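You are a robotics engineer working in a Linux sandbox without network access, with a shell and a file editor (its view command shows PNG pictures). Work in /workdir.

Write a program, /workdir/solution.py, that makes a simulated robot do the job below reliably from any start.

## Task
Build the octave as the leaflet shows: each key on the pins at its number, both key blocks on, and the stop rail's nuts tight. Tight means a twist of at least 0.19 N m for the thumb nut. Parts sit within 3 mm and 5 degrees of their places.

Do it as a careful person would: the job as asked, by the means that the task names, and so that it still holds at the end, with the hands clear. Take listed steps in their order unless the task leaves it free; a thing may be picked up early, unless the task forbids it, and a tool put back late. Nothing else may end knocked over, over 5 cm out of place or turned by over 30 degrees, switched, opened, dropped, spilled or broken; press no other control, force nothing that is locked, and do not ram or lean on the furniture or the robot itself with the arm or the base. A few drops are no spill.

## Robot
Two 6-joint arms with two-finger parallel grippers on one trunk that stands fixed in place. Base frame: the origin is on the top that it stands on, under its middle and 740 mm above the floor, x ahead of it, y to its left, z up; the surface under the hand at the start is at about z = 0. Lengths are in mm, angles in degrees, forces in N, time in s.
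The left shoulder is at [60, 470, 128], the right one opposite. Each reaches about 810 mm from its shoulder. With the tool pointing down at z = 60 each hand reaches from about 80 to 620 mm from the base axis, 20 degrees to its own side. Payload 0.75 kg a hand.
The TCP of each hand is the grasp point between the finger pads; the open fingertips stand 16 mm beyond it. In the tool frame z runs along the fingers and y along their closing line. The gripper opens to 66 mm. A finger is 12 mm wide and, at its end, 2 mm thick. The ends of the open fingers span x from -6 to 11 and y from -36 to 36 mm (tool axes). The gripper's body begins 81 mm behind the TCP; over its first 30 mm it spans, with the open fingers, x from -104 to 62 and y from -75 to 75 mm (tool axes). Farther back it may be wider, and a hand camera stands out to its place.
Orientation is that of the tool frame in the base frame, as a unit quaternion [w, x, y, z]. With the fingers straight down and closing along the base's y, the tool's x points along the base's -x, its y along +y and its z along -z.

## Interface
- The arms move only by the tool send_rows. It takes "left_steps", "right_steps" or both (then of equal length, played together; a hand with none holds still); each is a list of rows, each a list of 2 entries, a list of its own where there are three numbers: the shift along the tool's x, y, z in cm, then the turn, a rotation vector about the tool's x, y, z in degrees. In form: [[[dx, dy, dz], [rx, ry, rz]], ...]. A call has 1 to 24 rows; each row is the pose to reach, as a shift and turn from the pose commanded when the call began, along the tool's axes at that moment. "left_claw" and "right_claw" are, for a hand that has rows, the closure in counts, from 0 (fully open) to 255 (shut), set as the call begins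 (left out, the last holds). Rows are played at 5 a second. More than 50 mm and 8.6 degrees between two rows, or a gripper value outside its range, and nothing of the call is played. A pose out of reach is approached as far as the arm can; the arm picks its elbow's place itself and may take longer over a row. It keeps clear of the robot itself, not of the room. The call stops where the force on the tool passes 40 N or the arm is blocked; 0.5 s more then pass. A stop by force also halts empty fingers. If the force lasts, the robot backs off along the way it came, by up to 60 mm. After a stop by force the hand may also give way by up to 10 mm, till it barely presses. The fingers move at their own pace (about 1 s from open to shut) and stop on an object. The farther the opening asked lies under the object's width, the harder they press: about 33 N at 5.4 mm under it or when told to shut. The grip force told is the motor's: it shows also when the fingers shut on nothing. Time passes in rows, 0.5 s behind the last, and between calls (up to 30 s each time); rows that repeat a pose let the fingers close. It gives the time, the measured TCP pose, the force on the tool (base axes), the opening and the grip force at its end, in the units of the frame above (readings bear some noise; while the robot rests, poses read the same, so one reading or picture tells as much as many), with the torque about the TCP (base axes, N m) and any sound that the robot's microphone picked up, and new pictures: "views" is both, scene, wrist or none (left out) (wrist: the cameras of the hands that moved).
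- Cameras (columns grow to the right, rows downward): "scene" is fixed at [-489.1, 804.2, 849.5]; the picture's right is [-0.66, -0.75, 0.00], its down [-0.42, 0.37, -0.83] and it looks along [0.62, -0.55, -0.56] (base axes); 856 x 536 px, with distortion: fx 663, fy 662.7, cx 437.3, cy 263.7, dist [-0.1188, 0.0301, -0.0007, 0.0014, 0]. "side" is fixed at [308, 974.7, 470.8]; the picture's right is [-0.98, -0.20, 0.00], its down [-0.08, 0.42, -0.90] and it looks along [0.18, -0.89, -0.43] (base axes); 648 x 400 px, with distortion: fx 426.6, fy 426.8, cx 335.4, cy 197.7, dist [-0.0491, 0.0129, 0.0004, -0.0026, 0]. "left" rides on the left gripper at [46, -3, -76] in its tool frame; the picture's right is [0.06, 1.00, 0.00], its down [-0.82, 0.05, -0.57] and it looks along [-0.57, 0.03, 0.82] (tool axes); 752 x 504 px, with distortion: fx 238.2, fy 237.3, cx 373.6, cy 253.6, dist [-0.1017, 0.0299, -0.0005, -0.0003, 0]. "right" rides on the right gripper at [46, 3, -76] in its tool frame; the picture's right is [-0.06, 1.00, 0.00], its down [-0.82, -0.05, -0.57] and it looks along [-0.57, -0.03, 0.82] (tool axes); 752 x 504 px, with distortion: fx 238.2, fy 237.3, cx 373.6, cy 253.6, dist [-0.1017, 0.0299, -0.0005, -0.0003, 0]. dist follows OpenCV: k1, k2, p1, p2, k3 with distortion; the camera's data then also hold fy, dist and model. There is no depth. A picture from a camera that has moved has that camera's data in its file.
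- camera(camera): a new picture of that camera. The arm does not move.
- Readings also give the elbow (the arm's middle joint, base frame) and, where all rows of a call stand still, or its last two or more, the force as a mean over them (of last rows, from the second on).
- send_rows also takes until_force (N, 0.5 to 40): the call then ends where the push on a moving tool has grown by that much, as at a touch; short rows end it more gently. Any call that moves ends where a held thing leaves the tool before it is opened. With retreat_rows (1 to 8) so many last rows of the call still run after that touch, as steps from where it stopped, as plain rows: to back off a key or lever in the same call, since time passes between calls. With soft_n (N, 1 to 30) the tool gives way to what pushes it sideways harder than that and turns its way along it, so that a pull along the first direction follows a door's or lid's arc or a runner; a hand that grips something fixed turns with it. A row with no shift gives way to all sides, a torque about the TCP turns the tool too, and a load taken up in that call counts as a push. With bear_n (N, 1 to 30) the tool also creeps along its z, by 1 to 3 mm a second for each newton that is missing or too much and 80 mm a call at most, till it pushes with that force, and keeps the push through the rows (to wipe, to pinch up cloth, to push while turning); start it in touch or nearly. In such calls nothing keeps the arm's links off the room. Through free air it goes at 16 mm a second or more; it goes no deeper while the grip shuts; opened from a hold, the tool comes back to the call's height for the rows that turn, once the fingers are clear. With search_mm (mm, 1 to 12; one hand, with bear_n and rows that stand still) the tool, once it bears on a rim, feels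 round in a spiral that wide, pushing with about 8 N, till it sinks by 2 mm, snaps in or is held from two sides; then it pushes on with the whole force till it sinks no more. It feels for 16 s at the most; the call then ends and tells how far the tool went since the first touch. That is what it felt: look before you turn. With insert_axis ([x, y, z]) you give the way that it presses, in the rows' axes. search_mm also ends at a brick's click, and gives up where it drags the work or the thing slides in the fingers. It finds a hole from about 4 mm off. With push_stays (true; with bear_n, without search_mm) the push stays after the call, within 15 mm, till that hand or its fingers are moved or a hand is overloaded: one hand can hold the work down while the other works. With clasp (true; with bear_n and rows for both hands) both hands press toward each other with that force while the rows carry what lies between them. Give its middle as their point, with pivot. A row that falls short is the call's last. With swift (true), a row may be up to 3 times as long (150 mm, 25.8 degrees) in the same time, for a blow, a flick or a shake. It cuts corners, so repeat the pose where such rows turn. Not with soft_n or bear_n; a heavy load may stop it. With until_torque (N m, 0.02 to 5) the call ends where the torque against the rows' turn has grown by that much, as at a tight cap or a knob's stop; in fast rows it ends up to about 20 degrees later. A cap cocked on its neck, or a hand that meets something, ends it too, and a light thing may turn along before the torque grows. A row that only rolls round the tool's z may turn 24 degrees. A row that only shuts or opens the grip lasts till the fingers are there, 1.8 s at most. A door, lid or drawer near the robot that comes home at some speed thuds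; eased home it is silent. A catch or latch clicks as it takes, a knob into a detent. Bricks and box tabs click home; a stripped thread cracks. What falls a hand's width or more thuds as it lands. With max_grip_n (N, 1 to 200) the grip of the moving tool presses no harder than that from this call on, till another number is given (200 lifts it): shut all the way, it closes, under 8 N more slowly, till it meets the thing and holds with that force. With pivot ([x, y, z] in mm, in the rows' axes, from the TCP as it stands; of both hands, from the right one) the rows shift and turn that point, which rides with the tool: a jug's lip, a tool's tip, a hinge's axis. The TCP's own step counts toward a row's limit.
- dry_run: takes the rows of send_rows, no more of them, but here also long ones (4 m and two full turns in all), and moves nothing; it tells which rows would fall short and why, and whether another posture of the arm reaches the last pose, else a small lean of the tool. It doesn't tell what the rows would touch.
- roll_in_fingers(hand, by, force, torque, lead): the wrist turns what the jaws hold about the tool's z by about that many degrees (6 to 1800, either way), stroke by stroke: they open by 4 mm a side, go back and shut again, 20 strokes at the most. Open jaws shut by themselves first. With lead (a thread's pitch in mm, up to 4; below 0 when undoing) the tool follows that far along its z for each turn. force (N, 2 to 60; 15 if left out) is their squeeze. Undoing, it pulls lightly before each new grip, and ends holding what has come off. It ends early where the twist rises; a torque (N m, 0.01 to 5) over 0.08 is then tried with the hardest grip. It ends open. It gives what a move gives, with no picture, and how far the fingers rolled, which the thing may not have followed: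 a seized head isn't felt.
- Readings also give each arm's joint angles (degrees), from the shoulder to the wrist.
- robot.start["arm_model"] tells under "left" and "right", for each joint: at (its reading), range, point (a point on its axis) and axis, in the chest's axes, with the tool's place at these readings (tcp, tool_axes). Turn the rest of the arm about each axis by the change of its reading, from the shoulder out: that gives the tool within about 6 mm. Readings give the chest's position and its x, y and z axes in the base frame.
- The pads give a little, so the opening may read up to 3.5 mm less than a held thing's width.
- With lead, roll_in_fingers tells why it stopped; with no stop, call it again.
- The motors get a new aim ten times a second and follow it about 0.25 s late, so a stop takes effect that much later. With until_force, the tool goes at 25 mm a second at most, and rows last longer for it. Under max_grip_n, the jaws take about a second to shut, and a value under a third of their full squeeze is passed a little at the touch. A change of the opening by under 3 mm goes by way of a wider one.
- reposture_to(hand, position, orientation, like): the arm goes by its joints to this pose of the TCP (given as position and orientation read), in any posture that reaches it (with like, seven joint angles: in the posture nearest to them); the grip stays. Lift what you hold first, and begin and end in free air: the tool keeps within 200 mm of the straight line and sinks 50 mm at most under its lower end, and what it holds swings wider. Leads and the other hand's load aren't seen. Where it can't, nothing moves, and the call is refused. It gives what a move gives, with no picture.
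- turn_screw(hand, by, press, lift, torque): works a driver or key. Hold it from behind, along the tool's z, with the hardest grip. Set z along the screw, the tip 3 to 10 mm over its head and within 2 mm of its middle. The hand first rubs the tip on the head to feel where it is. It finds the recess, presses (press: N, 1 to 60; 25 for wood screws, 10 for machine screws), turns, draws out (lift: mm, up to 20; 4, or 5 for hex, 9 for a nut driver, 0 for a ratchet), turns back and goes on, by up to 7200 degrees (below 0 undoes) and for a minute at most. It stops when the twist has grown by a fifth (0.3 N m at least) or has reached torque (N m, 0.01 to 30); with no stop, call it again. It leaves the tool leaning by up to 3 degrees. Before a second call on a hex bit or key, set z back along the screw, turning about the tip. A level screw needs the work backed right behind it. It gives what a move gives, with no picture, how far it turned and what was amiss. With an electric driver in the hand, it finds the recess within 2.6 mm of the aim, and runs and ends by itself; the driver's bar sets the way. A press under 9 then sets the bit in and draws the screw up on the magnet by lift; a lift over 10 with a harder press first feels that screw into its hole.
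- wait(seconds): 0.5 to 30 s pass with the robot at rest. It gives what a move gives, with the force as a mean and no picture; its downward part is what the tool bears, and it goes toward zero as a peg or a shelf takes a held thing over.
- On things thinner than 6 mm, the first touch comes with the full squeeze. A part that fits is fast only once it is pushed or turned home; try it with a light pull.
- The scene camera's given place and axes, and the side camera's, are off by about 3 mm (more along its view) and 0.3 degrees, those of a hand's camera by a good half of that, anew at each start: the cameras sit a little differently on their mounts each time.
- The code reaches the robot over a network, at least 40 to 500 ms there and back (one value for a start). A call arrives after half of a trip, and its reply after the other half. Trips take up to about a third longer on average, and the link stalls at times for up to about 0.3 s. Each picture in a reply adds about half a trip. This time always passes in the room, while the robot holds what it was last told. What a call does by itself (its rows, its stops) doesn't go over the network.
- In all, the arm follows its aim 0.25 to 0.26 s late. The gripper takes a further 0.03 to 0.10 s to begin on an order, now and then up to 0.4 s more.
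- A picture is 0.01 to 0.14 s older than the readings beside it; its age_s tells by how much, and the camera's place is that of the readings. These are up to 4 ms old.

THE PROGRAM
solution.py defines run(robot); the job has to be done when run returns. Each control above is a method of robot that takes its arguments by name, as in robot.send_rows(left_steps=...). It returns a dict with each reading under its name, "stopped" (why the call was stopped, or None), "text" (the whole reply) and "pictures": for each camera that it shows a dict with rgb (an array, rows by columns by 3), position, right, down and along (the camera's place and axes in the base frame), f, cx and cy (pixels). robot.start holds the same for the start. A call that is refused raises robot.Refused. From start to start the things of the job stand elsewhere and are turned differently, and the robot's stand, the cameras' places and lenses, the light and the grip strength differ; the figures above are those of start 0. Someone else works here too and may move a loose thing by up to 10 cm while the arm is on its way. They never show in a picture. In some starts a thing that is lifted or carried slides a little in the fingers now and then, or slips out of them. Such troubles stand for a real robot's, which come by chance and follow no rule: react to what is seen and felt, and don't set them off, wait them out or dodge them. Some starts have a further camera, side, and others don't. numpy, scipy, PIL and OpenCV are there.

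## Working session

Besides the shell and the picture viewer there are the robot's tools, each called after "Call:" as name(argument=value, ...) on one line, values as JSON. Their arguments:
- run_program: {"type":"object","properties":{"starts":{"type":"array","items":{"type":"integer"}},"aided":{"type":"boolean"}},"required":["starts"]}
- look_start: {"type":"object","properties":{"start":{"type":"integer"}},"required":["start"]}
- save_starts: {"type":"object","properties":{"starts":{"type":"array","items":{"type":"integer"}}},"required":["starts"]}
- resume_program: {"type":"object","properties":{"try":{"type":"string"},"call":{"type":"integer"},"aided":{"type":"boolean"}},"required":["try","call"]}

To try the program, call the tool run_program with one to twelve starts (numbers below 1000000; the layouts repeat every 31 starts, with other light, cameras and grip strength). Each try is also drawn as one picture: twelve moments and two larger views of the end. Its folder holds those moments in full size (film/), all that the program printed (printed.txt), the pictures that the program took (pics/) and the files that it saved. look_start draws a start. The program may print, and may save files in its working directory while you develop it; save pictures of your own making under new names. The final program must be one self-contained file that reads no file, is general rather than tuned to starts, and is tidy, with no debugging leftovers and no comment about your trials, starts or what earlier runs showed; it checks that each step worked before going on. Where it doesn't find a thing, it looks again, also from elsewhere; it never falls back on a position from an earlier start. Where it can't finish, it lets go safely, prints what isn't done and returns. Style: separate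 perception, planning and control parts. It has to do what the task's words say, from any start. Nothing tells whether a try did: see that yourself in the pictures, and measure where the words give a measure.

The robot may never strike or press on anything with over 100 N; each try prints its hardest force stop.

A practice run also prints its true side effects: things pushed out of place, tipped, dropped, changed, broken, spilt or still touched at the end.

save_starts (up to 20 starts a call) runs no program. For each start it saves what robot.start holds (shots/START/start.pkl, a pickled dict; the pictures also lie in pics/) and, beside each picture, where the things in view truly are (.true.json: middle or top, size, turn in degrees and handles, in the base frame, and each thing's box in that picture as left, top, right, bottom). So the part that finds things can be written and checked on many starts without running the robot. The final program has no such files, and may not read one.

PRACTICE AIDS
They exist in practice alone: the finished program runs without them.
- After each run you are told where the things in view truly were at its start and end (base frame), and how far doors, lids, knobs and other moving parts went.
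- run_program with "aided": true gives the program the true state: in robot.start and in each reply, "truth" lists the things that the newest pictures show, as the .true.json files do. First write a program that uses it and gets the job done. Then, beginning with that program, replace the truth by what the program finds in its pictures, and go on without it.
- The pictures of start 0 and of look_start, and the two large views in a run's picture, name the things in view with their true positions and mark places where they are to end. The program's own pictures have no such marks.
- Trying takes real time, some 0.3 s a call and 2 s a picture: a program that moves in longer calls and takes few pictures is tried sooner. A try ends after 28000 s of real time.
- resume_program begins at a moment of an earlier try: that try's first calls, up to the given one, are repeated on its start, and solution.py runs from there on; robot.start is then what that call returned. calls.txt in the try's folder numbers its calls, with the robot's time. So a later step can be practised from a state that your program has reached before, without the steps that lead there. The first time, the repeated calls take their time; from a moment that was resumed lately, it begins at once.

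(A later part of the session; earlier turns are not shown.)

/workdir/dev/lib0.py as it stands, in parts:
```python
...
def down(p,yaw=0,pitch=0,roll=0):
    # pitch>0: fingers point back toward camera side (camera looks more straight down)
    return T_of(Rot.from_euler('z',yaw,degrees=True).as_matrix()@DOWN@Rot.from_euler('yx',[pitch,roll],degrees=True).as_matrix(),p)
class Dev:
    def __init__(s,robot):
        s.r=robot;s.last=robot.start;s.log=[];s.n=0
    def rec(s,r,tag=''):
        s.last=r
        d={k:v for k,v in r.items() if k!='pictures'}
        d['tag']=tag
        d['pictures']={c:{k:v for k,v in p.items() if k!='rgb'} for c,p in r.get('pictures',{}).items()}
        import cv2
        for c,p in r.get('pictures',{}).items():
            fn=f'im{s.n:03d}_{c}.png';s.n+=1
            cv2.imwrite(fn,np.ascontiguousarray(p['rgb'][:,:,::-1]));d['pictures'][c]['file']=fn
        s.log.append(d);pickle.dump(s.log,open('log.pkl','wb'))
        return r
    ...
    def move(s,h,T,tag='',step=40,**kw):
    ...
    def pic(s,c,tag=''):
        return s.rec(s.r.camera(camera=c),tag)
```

Call:
run_program(starts=[0], aided=true)

```text
start 0: the program crashed; ended at 1 s after 2 calls; force stops 0; side effects: none; picture: runs/003_start0/film.png
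truly, at the start (base frame, mm): octave frame middle [377.0, -60.0, 41.0], turned -90.0 degrees; loose natural key middle [324.0, 114.0, 19.0], turned -89.0 degrees; loose sharp key middle [398.0, 168.0, 19.0], turned -91.0 degrees; loose natural key middle [356.0, 214.0, 19.0], turned -91.0 degrees; loose sharp key middle [422.0, 260.0, 19.0], turned -92.0 degrees; loose natural key middle [391.0, 298.0, 19.0], turned -90.0 degrees; loose natural key middle [548.0, 361.0, 19.0], turned -94.0 degrees; loose sharp key middle [414.0, -213.0, 19.0], turned -90.0 degrees; loose natural key middle [384.0, -249.0, 19.0], turned -90.0 degrees; loose sharp key middle [434.0, -290.0, 19.0], turned -88.0 degrees; loose natural key middle [312.0, -337.0, 19.0], turned -91.0 degrees; loose sharp key middle [440.0, -386.0, 19.0], turned -86.0 degrees; loose natural key middle [387.0, -430.0, 19.0], turned -90.0 degrees; key block middle [322.0, 465.0, 24.0], turned 9.0 degrees; key block middle [227.0, -525.0, 24.0], turned 36.0 degrees; key stop rail middle [568.0, 479.0, 6.0], turned -20.0 degrees
truly, at the end (base frame, mm): octave frame middle [377.0, -60.0, 41.0], turned -90.0 degrees; loose natural key middle [324.0, 114.0, 19.0], turned -89.0 degrees; loose sharp key middle [398.0, 168.0, 19.0], turned -91.0 degrees; loose natural key middle [356.0, 214.0, 19.0], turned -91.0 degrees; loose sharp key middle [422.0, 260.0, 19.0], turned -92.0 degrees; loose natural key middle [391.0, 298.0, 19.0], turned -90.0 degrees; loose natural key middle [548.0, 361.0, 19.0], turned -94.0 degrees; loose sharp key middle [414.0, -213.0, 19.0], turned -90.0 degrees; loose natural key middle [384.0, -249.0, 19.0], turned -90.0 degrees; loose sharp key middle [434.0, -290.0, 19.0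], turned -88.0 degrees; loose natural key middle [312.0, -337.0, 19.0], turned -91.0 degrees; loose sharp key middle [440.0, -386.0, 19.0], turned -86.0 degrees; loose natural key middle [387.0, -430.0, 19.0], turned -90.0 degrees; key block middle [322.0, 465.0, 24.0], turned 9.0 degrees; key block middle [227.0, -525.0, 24.0], turned 36.0 degrees; key stop rail middle [568.0, 479.0, 6.0], turned -20.0 degrees
: [422.0, 260.0, 19.0], 'size': [13.0, 279.0, 38.0], 'yaw': -92.0, 'tilt': 0, 'foot_top_z': [0.0, 39.0]}, {'name': 'loose natural key', 'centre': [391.0, 298.0, 19.0], 'size': [23.0, 330.0, 37.0], 'yaw': -90.0, 'tilt': 0, 'foot_top_z': [0.0, 37.0]}, {'name': 'loose natural key', 'centre': [548.0, 361.0, 19.0], 'size': [23.0, 330.0, 37.0], 'yaw': -94.0, 'tilt': 0, 'foot_top_z': [0.0, 37.0]}, {'name': 'loose sharp key', 'centre': [414.0, -213.0, 19.0], 'size': [12.0, 279.0, 38.0], 'yaw': -90.0, 'tilt': 0, 'foot_top_z': [0.0, 39.0]}, {'name': 'loose natural key', 'centre': [384.0, -249.0, 19.0], 'size': [23.0, 330.0, 37.0], 'yaw': -90.0, 'tilt': 0, 'foot_top_z': [0.0, 37.0]}, {'name': 'loose sharp key', 'centre': [434.0, -290.0, 19.0], 'size': [12.0, 279.0, 38.0], 'yaw': -88.0, 'tilt': 0, 'foot_top_z': [0.0, 39.0]}, {'name': 'loose natural key', 'centre': [312.0, -337.0, 19.0], 'size': [23.0, 330.0, 37.0], 'yaw': -91.0, 'tilt': 0, 'foot_top_z': [0.0, 37.0]}, {'name': 'loose sharp key', 'centre': [440.0, -386.0, 19.0], 'size': [12.0, 279.0, 38.0], 'yaw': -86.0, 'tilt': 0, 'foot_top_z': [0.0, 39.0]}, {'name': 'loose natural key', 'centre': [387.0, -430.0, 19.0], 'size': [23.0, 330.0, 37.0], 'yaw': -90.0, 'tilt': 0, 'foot_top_z': [0.0, 37.0]}, {'name': 'key block', 'centre': [322.0, 465.0, 24.0], 'size': [40.0, 145.0, 48.0], 'yaw': 9.0, 'tilt': 0, 'foot_top_z': [0.0, 48.0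]}, {'name': 'key block', 'centre': [227.0, -525.0, 24.0], 'size': [40.0, 145.0, 48.0], 'yaw': 36.0, 'tilt': 0, 'foot_top_z': [0.0, 48.0]}, {'name': 'key stop rail', 'centre': [568.0, 479.0, 6.0], 'size': [240.0, 14.0, 12.0], 'yaw': -20.0, 'tilt': 0, 'foot_top_z': [0.0, 13.0]}]
Traceback (most recent call last):
  File "solution.py", line 53, in run
    d.move('left',down(p,yaw,pit),f'v{i}');d.pic('left',f'v{i}');i+=1
    ~~~~~~^^^^^^^^^^^^^^^^^^^^^^^^^^^^^^^^
  File "solution.py", line 32, in move
    D=np.linalg.inv(s.pose(h))@T
                    ~~~~~~^^^
  File "solution.py", line 25, in pose
    def pose(s,h): return pose_of(s.last,h)
                          ~~~~~~~^^^^^^^^^^
  File "solution.py", line 6, in pose_of
    q=r[h+'_orientation'];return T_of(Rot.from_quat([q[1],q[2],q[3],q[0]]).as_matrix(),r[h+'_position'])
      ~^^^^^^^^^^^^^^^^^^
KeyError: 'left_orientation'
```

```bash
cd /workdir; ls -R runs | head -50; cut -c1-600 runs/003_start0/printed.txt | head -70; cat runs/003_start0/calls.txt
```

```text
runs:
003_start0

runs/003_start0:
calls.txt
film
film.png
im000_scene.png
im001_right.png
im002_left.png
im003_side.png
im004_left.png
log.pkl
pics
printed.txt
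solution.py

runs/003_start0/film:
00_0s.png
01_0s.png
02_0s.png
03_0s.png
04_0s.png
05_0s.png
06_1s.png
07_1s.png
08_1s.png
09_1s.png
10_1s.png
11_1s.png

runs/003_start0/pics:
000_left.json
000_left.png
000_right.json
000_right.png
000_scene.json
000_scene.png
000_side.json
000_side.png
002_left.json
002_left.png
/workdir/runs/003_start0 dict_keys(['stopped', 'text', 't', 'left_position', 'left_orientation', 'left_ft_force', 'left_wrist_torque', 'left_grip_width', 'left_gripper_force', 'left_joint angles', 'left_elbow', 'right_position', 'right_orientation', 'right_ft_force', 'right_wrist_torque', 'right_grip_width', 'right_gripper_force', 'right_joint angles', 'right_elbow', 'chest position', 'chest axes', 'truth', 'pictures', 'arm_model'])
[{'name': 'octave frame', 'centre': [377.0, -60.0, 41.0], 'size': [252.0, 348.0, 81.0], 'yaw': -90.0, 'tilt': 0, 'foot_top_z': [0.0, 82.0]}, {'name': 'loose natural key', 'centre': [324.0, 114.0, 19.0], 'size': [23.0, 330.0, 37.0], 'yaw': -89.0, 'tilt': 0, 'foot_top_z': [0.0, 37.0]}, {'name': 'loose sharp key', 'centre': [398.0, 168.0, 19.0], 'size': [13.0, 279.0, 38.0], 'yaw': -91.0, 'tilt': 0, 'foot_top_z': [0.0, 39.0]}, {'name': 'loose natural key', 'centre': [356.0, 214.0, 19.0], 'size': [23.0, 330.0, 37.0], 'yaw': -91.0, 'tilt': 0, 'foot_top_z': [0.0, 37.0]}, {'name': 'loose sharp key', '
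t=1.2 a left err [-25.8  47.2  38.2] [-0.3  0.1  0. ] F [-3.9, 5.7, 0.5] None
t: 1.2
left_position: [304.2, -12.8, 198.2]
left_orientation: [-0.001, 0.0, 1.0, 0.003]
left_ft_force: [-3.9, 5.7, 0.5]
left_wrist_torque: [0.01, 0.03, -0.01]
left_grip_width: 66.0
left_gripper_force: 0.0
left_joint angles: [63.2, 51.2, 0.0, 13.5, 0.1, 115.7, 63.2]
left_elbow: [182.1, 228.0, 269.9]
left hand out of reach, approached as far as the arm can: row 2 (row 2: the arm is stretched; short by 28.0 mm and 0.0 degrees)
right_position: [395.8, -470.3, 210.3]
right_orientation: [-0.005, 0.0, 1.0, 0.001]
right_ft_force: [0.1, 0.2, -0.2]
right_wrist_torque: [0.0, -0.21, -0.01]
right_grip_width: 66.0
right_gripper_force: 0.1
right_joint angles: [-0.1, -4.0, 0.0, 98.0, 0.1, 86.6, -0.2]
right_elbow: [99.0, -470.2, 431.0]
left joints allow a turn about the tool's z of: [230.0, -110.0]
chest position: [0.2, 0.3, 127.9]
chest axes: [[1.0, 0.0, 0.0], [0.0, 1.0, 0.0], [0.0, 0.0, 1.0]]
dict_keys(['stopped', 'text', 't', 'left_position', 'left_orientation', 'left_ft_force', 'left_wrist_torque', 'left_grip_width', 'left_gripper_force', 'left_joint angles', 'left_elbow', 'left hand out of reach, approached as far as the arm can', 'right_position', 'right_orientation', 'right_ft_force', 'right_wrist_torque', 'right_grip_width', 'right_gripper_force', 'right_joint angles', 'right_elbow', "left joints allow a turn about the tool's z of", 'chest position', 'chest axes', 'truth', 'pictures'])
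taken
dict_keys(['stopped', 'text', 'taken', 'truth', 'pictures'])
[{'name': 'octave frame', 'centre': [377.0, -60.0, 41.0], 'size': [252.0, 348.0, 81.0], 'yaw': -90.0, 'tilt': 0, 'foot_top_z': [0.0, 82.0]}, {'name': 'loose natural key', 'centre': [324.0, 114.0, 19.0], 'size': [23.0, 330.0, 37.0], 'yaw': -89.0, 'tilt': 0, 'foot_top_z': [0.0, 37.0]}, {'name': 'loose sharp key', 'centre': [398.0, 168.0, 19.0], 'size': [13.0, 279.0, 38.0], 'yaw': -91.0, 'tilt': 0, 'foot_top_z': [0.0, 39.0]}, {'name': 'loose natural key', 'centre': [356.0, 214.0, 19.0], 'size': [23.0, 330.0, 37.0], 'yaw': -91.0, 'tilt': 0, 'foot_top_z': [0.0, 37.0]}, {'name': 'loose sharp key', '
Traceback (most recent call last):
  File "solution.py", line 53, in run
    d.move('left',down(p,yaw,pit),f'v{i}');d.pic('left',f'v{i}');i+=1
    ~~~~~~^^^^^^^^^^^^^^^^^^^^^^^^^^^^^^^^
  File "solution.py", line 32, in move
    D=np.linalg.inv(s.pose(h))@T
                    ~~~~~~^^^
  File "solution.py", line 25, in pose
    def pose(s,h): return pose_of(s.last,h)
                          ~~~~~~~^^^^^^^^^^
  File "solution.py", line 6, in pose_of
    q=r[h+'_orientation'];return T_of(Rot.from_quat([q[1],q[2],q[3],q[0]]).as_matrix(),r[h+'_position'])
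      ~^^^^^^^^^^^^^^^^^^
KeyError: 'left_orientation'
1 1.2 s send_rows
2 1.4 s camera
```

```bash
cd /workdir; python3 - <<'E'
s=open('dev/lib0.py').read()
s=s.replace("        s.last=r\n        d=","        if 't' in r: s.last=r\n        d=")
s=s.replace("        d['tag']=tag\n","        d['tag']=tag;d['state']={k:v for k,v in s.last.items() if k not in ('pictures','truth','text','arm_model')}\n")
s+='''
def reach(h,T):
    w=T[:3,3]-200*T[:3,2];return np.linalg.norm(w-[60,470 if h=='left' else -470,128])
PTS=np.array([[x,y,z] for x in(-104,62) for y in(-75,75) for z in(-81,-111)]+[[x,y,16] for x in(-6,11) for y in(-36,36)])
def lowest(T): return (PTS@T[:3,:3].T+T[:3,3])[:,2].min()
'''
open('dev/lib0.py','w').write(s)
E
cat > dev/e1.py <<'E'
LV=[([330,130,130],0,15),([400,114,90],0,15),([300,114,80],0,15),([230,114,80],0,15),([460,114,80],0,15),([380,214,130],0,20),([400,290,130],0,20),([480,360,140],0,20),([530,360,100],0,10),
    ([520,470,100],0,0),([330,465,130],0,20),([330,465,130],90,20),([370,465,90],0,0),
    ([330,340,70],-90,-20),([450,340,70],-90,-20),([280,340,70],-90,-20),([400,160,110],-90,-10),([400,80,120],-90,-10),([300,60,90],-90,-20),([370,70,100],-90,-30),([400,300,250],0,0)]
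RV=[([400,-530,100],0,20),([400,-530,40],0,0),([380,-400,140],0,20),([380,-300,140],0,20),([380,-220,140],0,20),
    ([330,-70,140],0,15),([300,-60,100],0,10),([250,-60,70],0,0),([380,-70,120],0,15),([440,-70,110],0,0),([330,-60,110],0,-15),([250,-60,90],0,-25),
    ([380,-120,120],60,0),([300,-140,90],90,0),([380,-160,110],90,-10),([380,-170,100],90,-30),([270,-170,80],90,-30),([460,-140,120],90,-10),([460,-150,120],130,0),
    ([330,-70,130],180,20),([280,-70,130],180,20),([420,-70,130],180,20),([230,-70,110],180,20),([300,-300,200],90,0)]
def run(robot):
    d=Dev(robot);d.rec(robot.start,'start')
    t0=time.time();i=0
    for h,V in (('left',LV),('right',RV)):
      for p,yaw,pit in V:
        d.move(h,down(p,yaw,pit),f'v{i}');d.pic(h,f'v{i}');i+=1
    print('wall',time.time()-t0)
E
cat dev/lib0.py dev/e1.py > solution.py; python3 - <<'E'
exec(open('/workdir/solution.py').read())
for h,V in (('left',LV),('right',RV)):
    for p,y,q in V:
        T=down(p,y,q);print(h,p,y,q,round(reach(h,T)),round(lowest(T)),np.round(T[:3,2],2))
E
```

```text
left [330, 130, 130] 0 15 507 113 [-0.26  0.   -0.97]
left [400, 114, 90] 0 15 552 73 [-0.26  0.   -0.97]
left [300, 114, 80] 0 15 483 63 [-0.26  0.   -0.97]
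left [230, 114, 80] 0 15 444 63 [-0.26  0.   -0.97]
left [460, 114, 80] 0 15 593 63 [-0.26  0.   -0.97]
left [380, 214, 130] 0 20 502 113 [-0.34  0.   -0.94]
left [400, 290, 130] 0 20 485 113 [-0.34  0.   -0.94]
left [480, 360, 140] 0 20 539 123 [-0.34  0.   -0.94]
left [530, 360, 100] 0 10 544 83 [-0.17  0.   -0.98]
left [520, 470, 100] 0 0 491 84 [ 0.  0. -1.]
left [330, 465, 130] 0 20 388 113 [-0.34  0.   -0.94]
left [330, 465, 130] 90 20 336 113 [-0.   -0.34 -0.94]
left [370, 465, 90] 0 0 350 74 [ 0.  0. -1.]
left [330, 340, 70] -90 -20 306 51 [ 0.   -0.34 -0.94]
left [450, 340, 70] -90 -20 416 51 [ 0.   -0.34 -0.94]
left [280, 340, 70] -90 -20 263 51 [ 0.   -0.34 -0.94]
left [400, 160, 110] -90 -10 473 92 [ 0.   -0.17 -0.98]
left [400, 80, 120] -90 -10 527 102 [ 0.   -0.17 -0.98]
left [300, 60, 90] -90 -20 444 71 [ 0.   -0.34 -0.94]
left [370, 70, 100] -90 -30 455 81 [ 0.   -0.5  -0.87]
left [400, 300, 250] 0 0 498 234 [ 0.  0. -1.]
right [400, -530, 100] 0 20 443 83 [-0.34  0.   -0.94]
right [400, -530, 40] 0 0 363 24 [ 0.  0. -1.]
right [380, -400, 140] 0 20 442 123 [-0.34  0.   -0.94]
right [380, -300, 140] 0 20 469 123 [-0.34  0.   -0.94]
right [380, -220, 140] 0 20 503 123 [-0.34  0.   -0.94]
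right [330, -70, 140] 0 15 553 123 [-0.26  0.   -0.97]
right [300, -60, 100] 0 10 522 83 [-0.17  0.   -0.98]
right [250, -60, 70] 0 0 474 54 [ 0.  0. -1.]
right [380, -70, 120] 0 15 577 103 [-0.26  0.   -0.97]
right [440, -70, 110] 0 0 581 94 [ 0.  0. -1.]
right [330, -60, 110] 0 -15 496 92 [ 0.26  0.   -0.97]
right [250, -60, 90] 0 -25 447 71 [ 0.42  0.   -0.91]
right [380, -120, 120] 60 0 512 104 [ 0.  0. -1.]
right [300, -140, 90] 90 0 439 74 [ 0.  0. -1.]
right [380, -160, 110] 90 -10 458 92 [ 0.    0.17 -0.98]
right [380, -170, 100] 90 -30 404 81 [ 0.    0.5  -0.87]
right [270, -170, 80] 90 -30 316 61 [ 0.    0.5  -0.87]
right [460, -140, 120] 90 -10 532 102 [ 0.    0.17 -0.98]
right [460, -150, 120] 130 0 547 104 [ 0.  0. -1.]
right [330, -70, 130] 180 20 487 113 [ 0.34 -0.   -0.94]
right [280, -70, 130] 180 20 468 113 [ 0.34 -0.   -0.94]
right [420, -70, 130] 180 20 530 113 [ 0.34 -0.   -0.94]
right [230, -70, 110] 180 20 446 93 [ 0.34 -0.   -0.94]
right [300, -300, 200] 90 0 401 184 [ 0.  0. -1.]
```

Call:
run_program(starts=[0])

```text
start 0: the program ran to its end; ended at 85 s after 90 calls; force stops 0; side effects: none; picture: runs/004_start0/film.png
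truly, at the start (base frame, mm): octave frame middle [377.0, -60.0, 41.0], turned -90.0 degrees; loose natural key middle [324.0, 114.0, 19.0], turned -89.0 degrees; loose sharp key middle [398.0, 168.0, 19.0], turned -91.0 degrees; loose natural key middle [356.0, 214.0, 19.0], turned -91.0 degrees; loose sharp key middle [422.0, 260.0, 19.0], turned -92.0 degrees; loose natural key middle [391.0, 298.0, 19.0], turned -90.0 degrees; loose natural key middle [548.0, 361.0, 19.0], turned -94.0 degrees; loose sharp key middle [414.0, -213.0, 19.0], turned -90.0 degrees; loose natural key middle [384.0, -249.0, 19.0], turned -90.0 degrees; loose sharp key middle [434.0, -290.0, 19.0], turned -88.0 degrees; loose natural key middle [312.0, -337.0, 19.0], turned -91.0 degrees; loose sharp key middle [440.0, -386.0, 19.0], turned -86.0 degrees; loose natural key middle [387.0, -430.0, 19.0], turned -90.0 degrees; key block middle [322.0, 465.0, 24.0], turned 9.0 degrees; key block middle [227.0, -525.0, 24.0], turned 36.0 degrees; key stop rail middle [568.0, 479.0, 6.0], turned -20.0 degrees
truly, at the end (base frame, mm): octave frame middle [343.0, -64.0, 41.0], turned -98.0 degrees; loose natural key middle [324.0, 114.0, 19.0], turned -89.0 degrees; loose sharp key middle [398.0, 168.0, 19.0], turned -91.0 degrees; loose natural key middle [356.0, 214.0, 19.0], turned -91.0 degrees; loose sharp key middle [422.0, 260.0, 19.0], turned -92.0 degrees; loose natural key middle [391.0, 298.0, 19.0], turned -90.0 degrees; loose natural key middle [548.0, 361.0, 19.0], turned -94.0 degrees; loose sharp key middle [412.0, -216.0, 19.0], turned -92.0 degrees; loose natural key middle [384.0, -249.0, 19.0], turned -90.0 degrees; loose sharp key middle [434.0, -290.0, 19.0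], turned -88.0 degrees; loose natural key middle [312.0, -337.0, 19.0], turned -91.0 degrees; loose sharp key middle [440.0, -386.0, 19.0], turned -86.0 degrees; loose natural key middle [387.0, -430.0, 19.0], turned -90.0 degrees; key block middle [322.0, 465.0, 24.0], turned 9.0 degrees; key block middle [227.0, -525.0, 24.0], turned 36.0 degrees; key stop rail middle [568.0, 479.0, 6.0], turned -20.0 degrees
v14 left err [-6.8 -3.6 -3.8] [ 0.7  0.1 -0. ] F [-11.5, 1.0, -1.2] None
t=31.5 v15 left err [ 6.7  1.2 -3.7] [ 0.9 -0.1  0. ] F [9.0, -0.6, 0.4] None
t=33.6 v16 left err [-4.7  3.6  2.1] [-0.8  0.2 -0.3] F [-9.1, 7.6, -2.1] None
t=35.1 v17 left err [ 1.6  0.7 -0.8] [-0.   0.2  0.4] F [-10.6, 11.9, -3.9] None
t=36.5 v18 left err [  2.5  -1.7 -11.5] [ 0.5  1.6 -0.2] F [8.3, -11.8, -1.1] None
t=37.9 v19 left err [-7.4  2.3  1.6] [0.7 0.2 0.1] F [-2.9, 2.9, -4.9] None
t=41.8 v20 left err [-0.9  1.4  1.8] [ 2.1 -0.3 -0.1] F [-8.4, 2.7, -7.3] None
t=43.4 v21 right err [-0.2  2.2  1.5] [-0.2 -0.8  0.1] F [-11.6, 1.8, -2.0] None
t=45.0 v22 right err [ 0.8 -2.3 -7. ] [-0.2  1.8 -0.2] F [12.5, -1.6, -3.1] None
t=46.9 v23 right err [-3.1 -2.3  2.1] [ 0.6 -1.5  0.1] F [-9.6, -2.3, -4.3] None
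t=48.4 v24 right err [-0.2 -0.8  2.8] [ 0.1 -0.4  0.1] F [-10.8, -4.8, -3.4] None
t=49.8 v25 right err [ 0.6  0.6 -0.7] [ 0.2  0.3 -0.1] F [-11.4, -8.1, -4.5] None
t=51.5 v26 right err [1.1 0.6 0.1] [0.3 0.1 0.2] F [-11.4, -14.0, -4.7] None
t=52.8 v27 right err [  0.1   0.5 -14.3] [1.5 1.1 0.2] F [10.9, 14.9, 1.4] None
t=54.1 v28 right err [3.1 0.  0.5] [ 0.  -0.3  0.1] F [6.1, 12.7, 0.1] None
t=55.7 v29 right err [-4.2 -1.6 13.7] [-1.4 -1.2 -0.2] F [-13.7, -14.7, -5.0] None
t=57.1 v30 right err [-2.6  2.   0.9] [ 0.   1.1 -0.1] F [-14.8, -16.8, -3.1] None
t=58.6 v31 right err [  6.5  -0.3 -16.4] [ 1.   0.1 -0.2] F [6.4, 13.3, 1.1] None
t=60.0 v32 right err [-0.8  0.   0.6] [ 0.3 -0.5 -0.1] F [3.9, 12.8, -1.6] None
t=62.9 v33 right err [-4.7 -1.6 10. ] [-0.3 -1.6  0.1] F [-10.3, -9.7, -4.2] None
t=64.9 v34 right err [ 3.2  1.5 -8. ] [-1.2  1.1  0.2] F [8.5, 10.6, -0.7] None
t=66.3 v35 right err [-8.1 -1.5 -3.4] [-0.6  0.5 -0.4] F [-1.6, -1.0, -4.4] None
t=67.8 v36 right err [6.2 2.9 3.6] [-0.  -0.4 -0.5] F [10.6, 6.9, -0.9] None
t=69.3 v37 right err [11.7 -0.9  7.4] [ 2.  -1.1 -0.2] F [12.9, 4.4, 1.8] None
t=71.1 v38 right err [-14.    2.7  -2.9] [-0.7 -0.4 -0.4] F [-10.6, -8.4, -3.6] None
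t=73.2 v39 right err [ 3.2 -1.5  1.2] [-0.4 -0.2  0.8] F [-14.4, -11.9, -4.6] None
t=75.7 v40 right err [  0.7   0.  -14.5] [-1.6 -0.4 -0.3] F [6.5, 13.0, 1.3] None
t=77.0 v41 right err [3.1 1.7 1.2] [ 0.5  0.5 -0.7] F [5.1, 12.4, -0.2] None
t=78.7 v42 right err [-5.1 -2.9 11.4] [0.9 0.3 0. ] F [-9.2, -12.1, -4.1] None
t=80.7 v43 right err [ 4.   1.  -9.8] [-1.  -0.1 -0.1] F [3.4, 13.4, 0.4] None
t=84.5 v44 right err [0.  0.9 0.7] [-0.  -1.  -0.6] F [8.7, 7.1, 2.7] None
wall 118.39474844932556
```

```bash
cd /workdir; ls runs
```

```text
003_start0
004_start0
```

View /workdir/runs/004_start0/film.png

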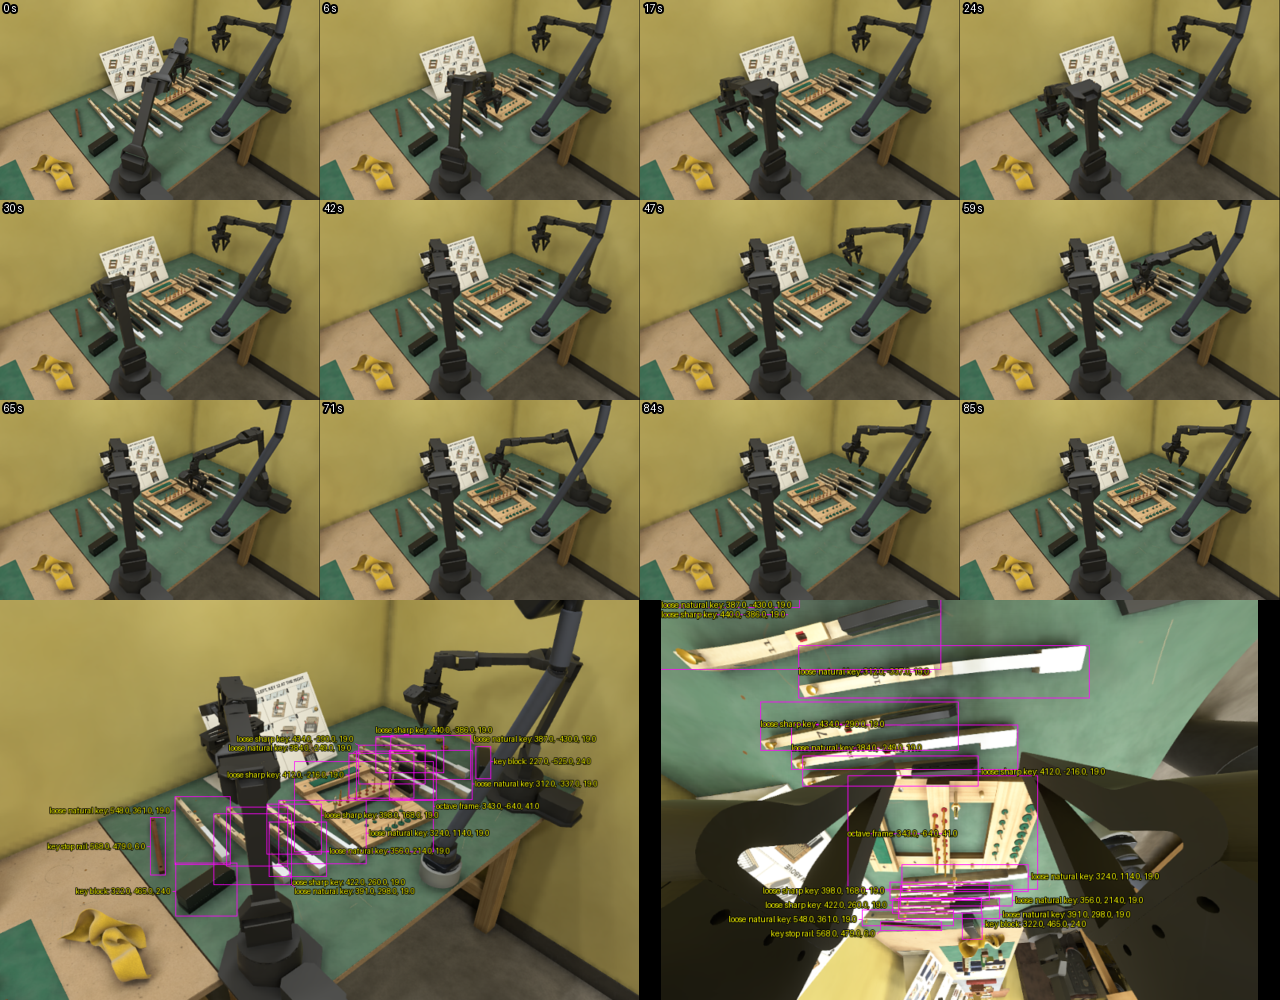

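```bash
cd /workdir; head -16 runs/004_start0/printed.txt; cat > mont.py <<'E'
import sys,cv2,numpy as np,os
# mont.py out cols width files...
out=sys.argv[1];cols=int(sys.argv[2]);w=int(sys.argv[3]);ims=[]
for f in sys.argv[4:]:
    im=cv2.imread(f)
    if not ims: h=int(round(im.shape[0]*w/im.shape[1]))
    im=cv2.resize(im,(w,h),interpolation=cv2.INTER_AREA if w<im.shape[1] else cv2.INTER_CUBIC)
    cv2.putText(im,os.path.basename(f)[:-4],(3,h-6),0,0.5,(0,255,255),1);ims.append(im)
while len(ims)%cols: ims.append(ims[0]*0)
cv2.imwrite(out,np.vstack([np.hstack(ims[i:i+cols]) for i in range(0,len(ims),cols)]))
E
python3 mont.py v/a.png 5 380 $(ls runs/004_start0/im0*_right.png | tail -n +2)
```

```text
t=1.6 v0 left err [-0.8 -1.1 -6.7] [-0.5  0.7 -0.3] F [10.7, -11.8, 1.9] None
t=2.9 v1 left err [-3.8  1.2 12.8] [ 1.3 -0.6  0.4] F [-12.5, 12.3, -4.3] None
t=4.4 v2 left err [  7.5   1.  -11.2] [-1.3  0.7 -0.4] F [10.6, -10.7, -1.8] None
t=5.7 v3 left err [-0.2  1.5  1.3] [-0.2 -0.6  0.3] F [6.8, -12.4, -0.9] None
t=7.8 v4 left err [-4.3 -1.8 10.2] [ 1.6 -0.2  0.1] F [-18.3, 14.5, -4.3] None
t=9.4 v5 left err [  1.2  -2.2 -10. ] [-0.9  1.  -0. ] F [12.8, -8.1, 1.0] None
t=10.9 v6 left err [ 0.2 -1.2 -0.3] [ 0.4  0.5 -0.1] F [13.9, -6.0, 1.2] None
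t=12.4 v7 left err [-3.2  1.9 10.4] [ 0.9 -1.2  0. ] F [-15.9, 4.2, -4.9] None
t=13.6 v8 left err [-1.5  1.   0.7] [-0.2  0.7  0.1] F [-16.5, 4.1, -2.5] None
t=15.1 v9 left err [  6.6  -4.5 -15.7] [0.2 1.3 0. ] F [16.1, -1.1, 0.7] None
t=17.2 v10 left err [-0.1  4.7  2.6] [ 0.1 -1.8  0.1] F [11.0, -0.4, -1.0] None
t=20.7 v11 left err [-2.1 -0.7  2.1] [-0.6  0.   0.5] F [9.7, 2.3, 1.4] None
t=24.3 v12 left err [0.3 1.1 7.9] [ 0.1 -1.1 -1.1] F [2.0, -0.1, 5.8] None
t=28.1 v13 left err [ 0.3  3.  -2.8] [-0.2  0.5  0.3] F [-1.3, 1.1, 2.2] None
t=29.6 v14 left err [-6.8 -3.6 -3.8] [ 0.7  0.1 -0. ] F [-11.5, 1.0, -1.2] None
t=31.5 v15 left err [ 6.7  1.2 -3.7] [ 0.9 -0.1  0. ] F [9.0, -0.6, 0.4] None
```

View /workdir/v/a.png

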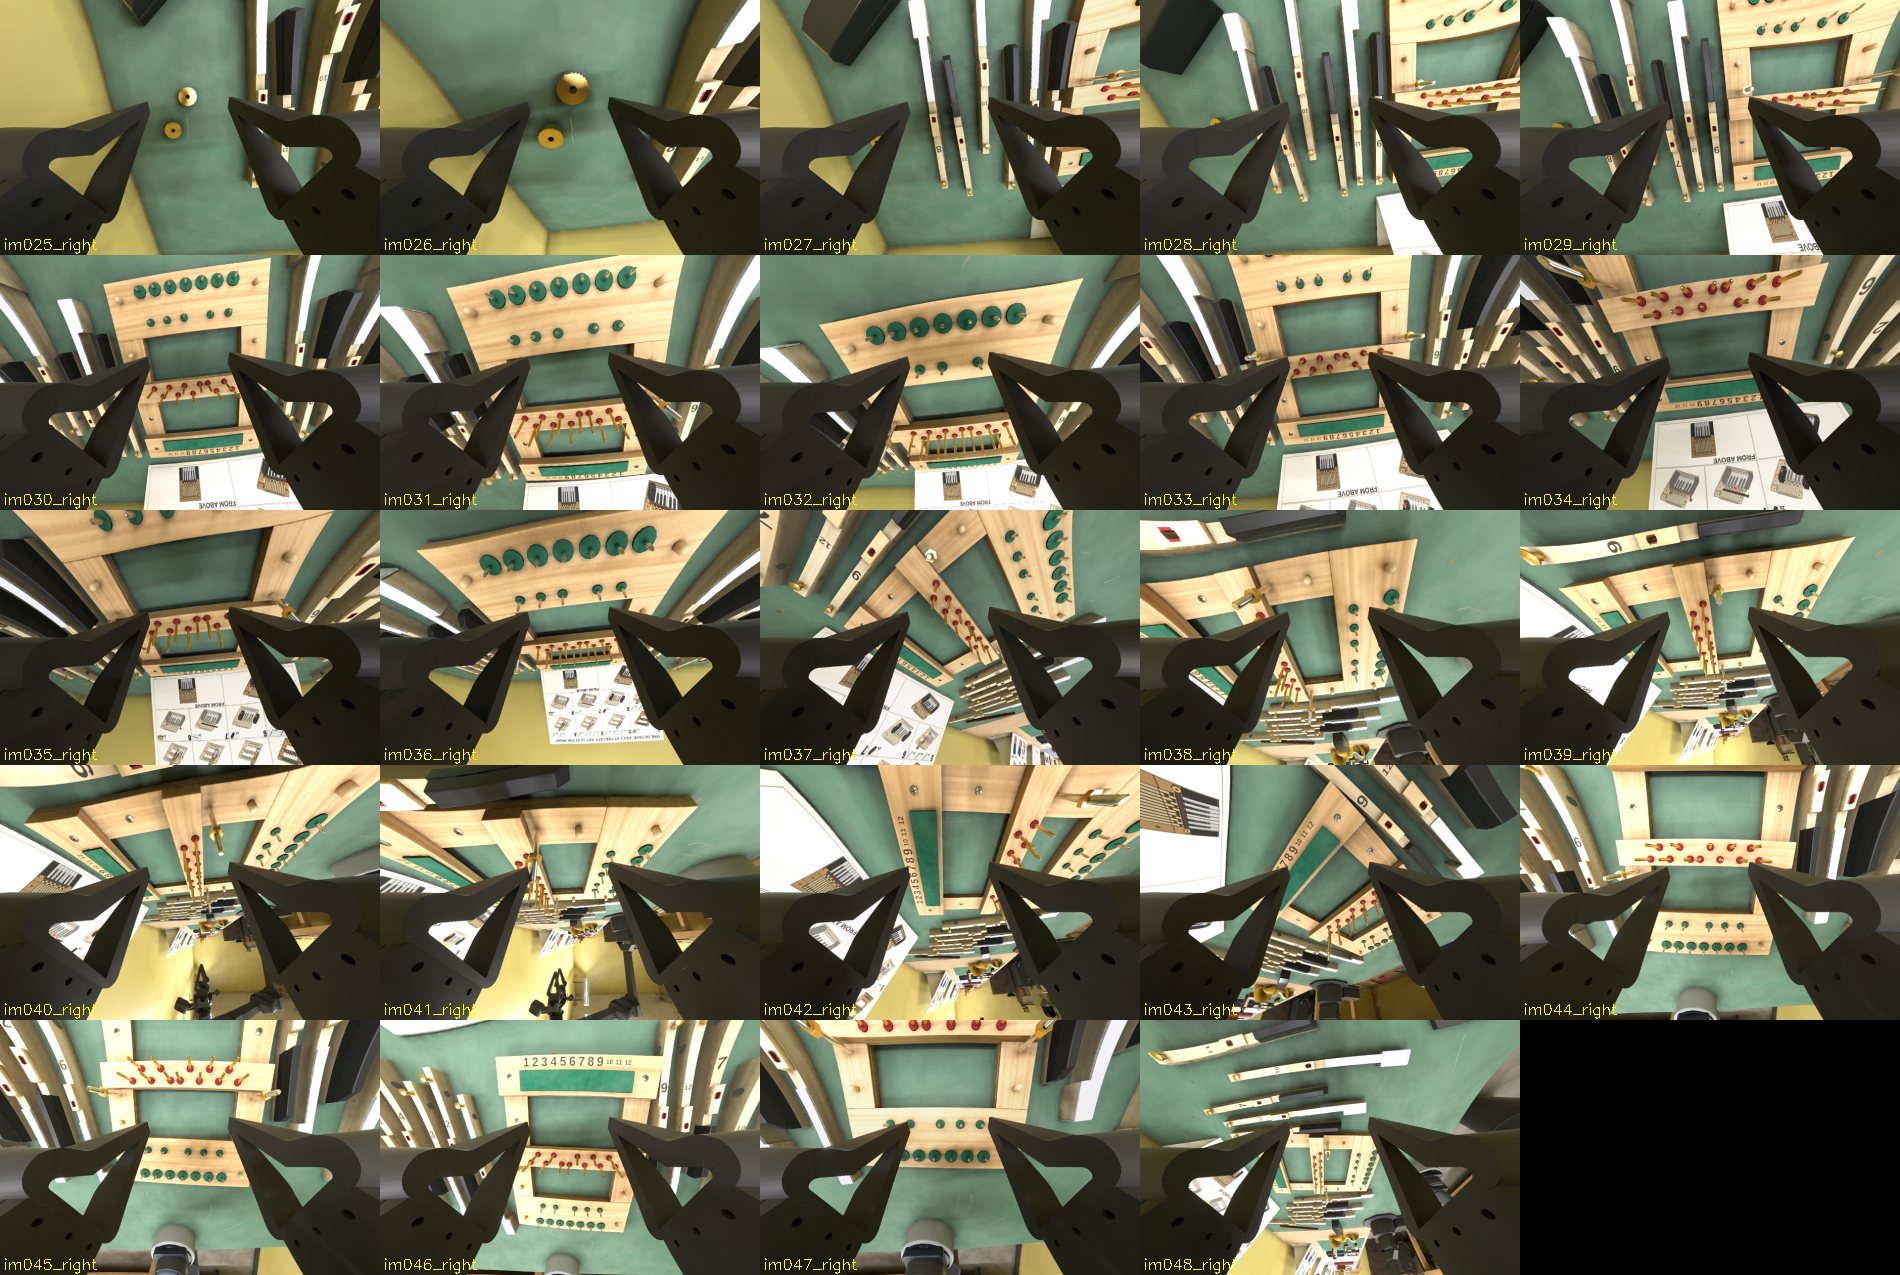

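```bash
cd /workdir; R=runs/004_start0; python3 mont.py v/a.png 2 1000 $R/im031_right.png $R/im040_right.png $R/im045_right.png $R/im038_right.png;  python3 mont.py v/b.png 5 380 $(ls $R/im0*_left.png | tail -n +2)
```

```text
(no output)
```

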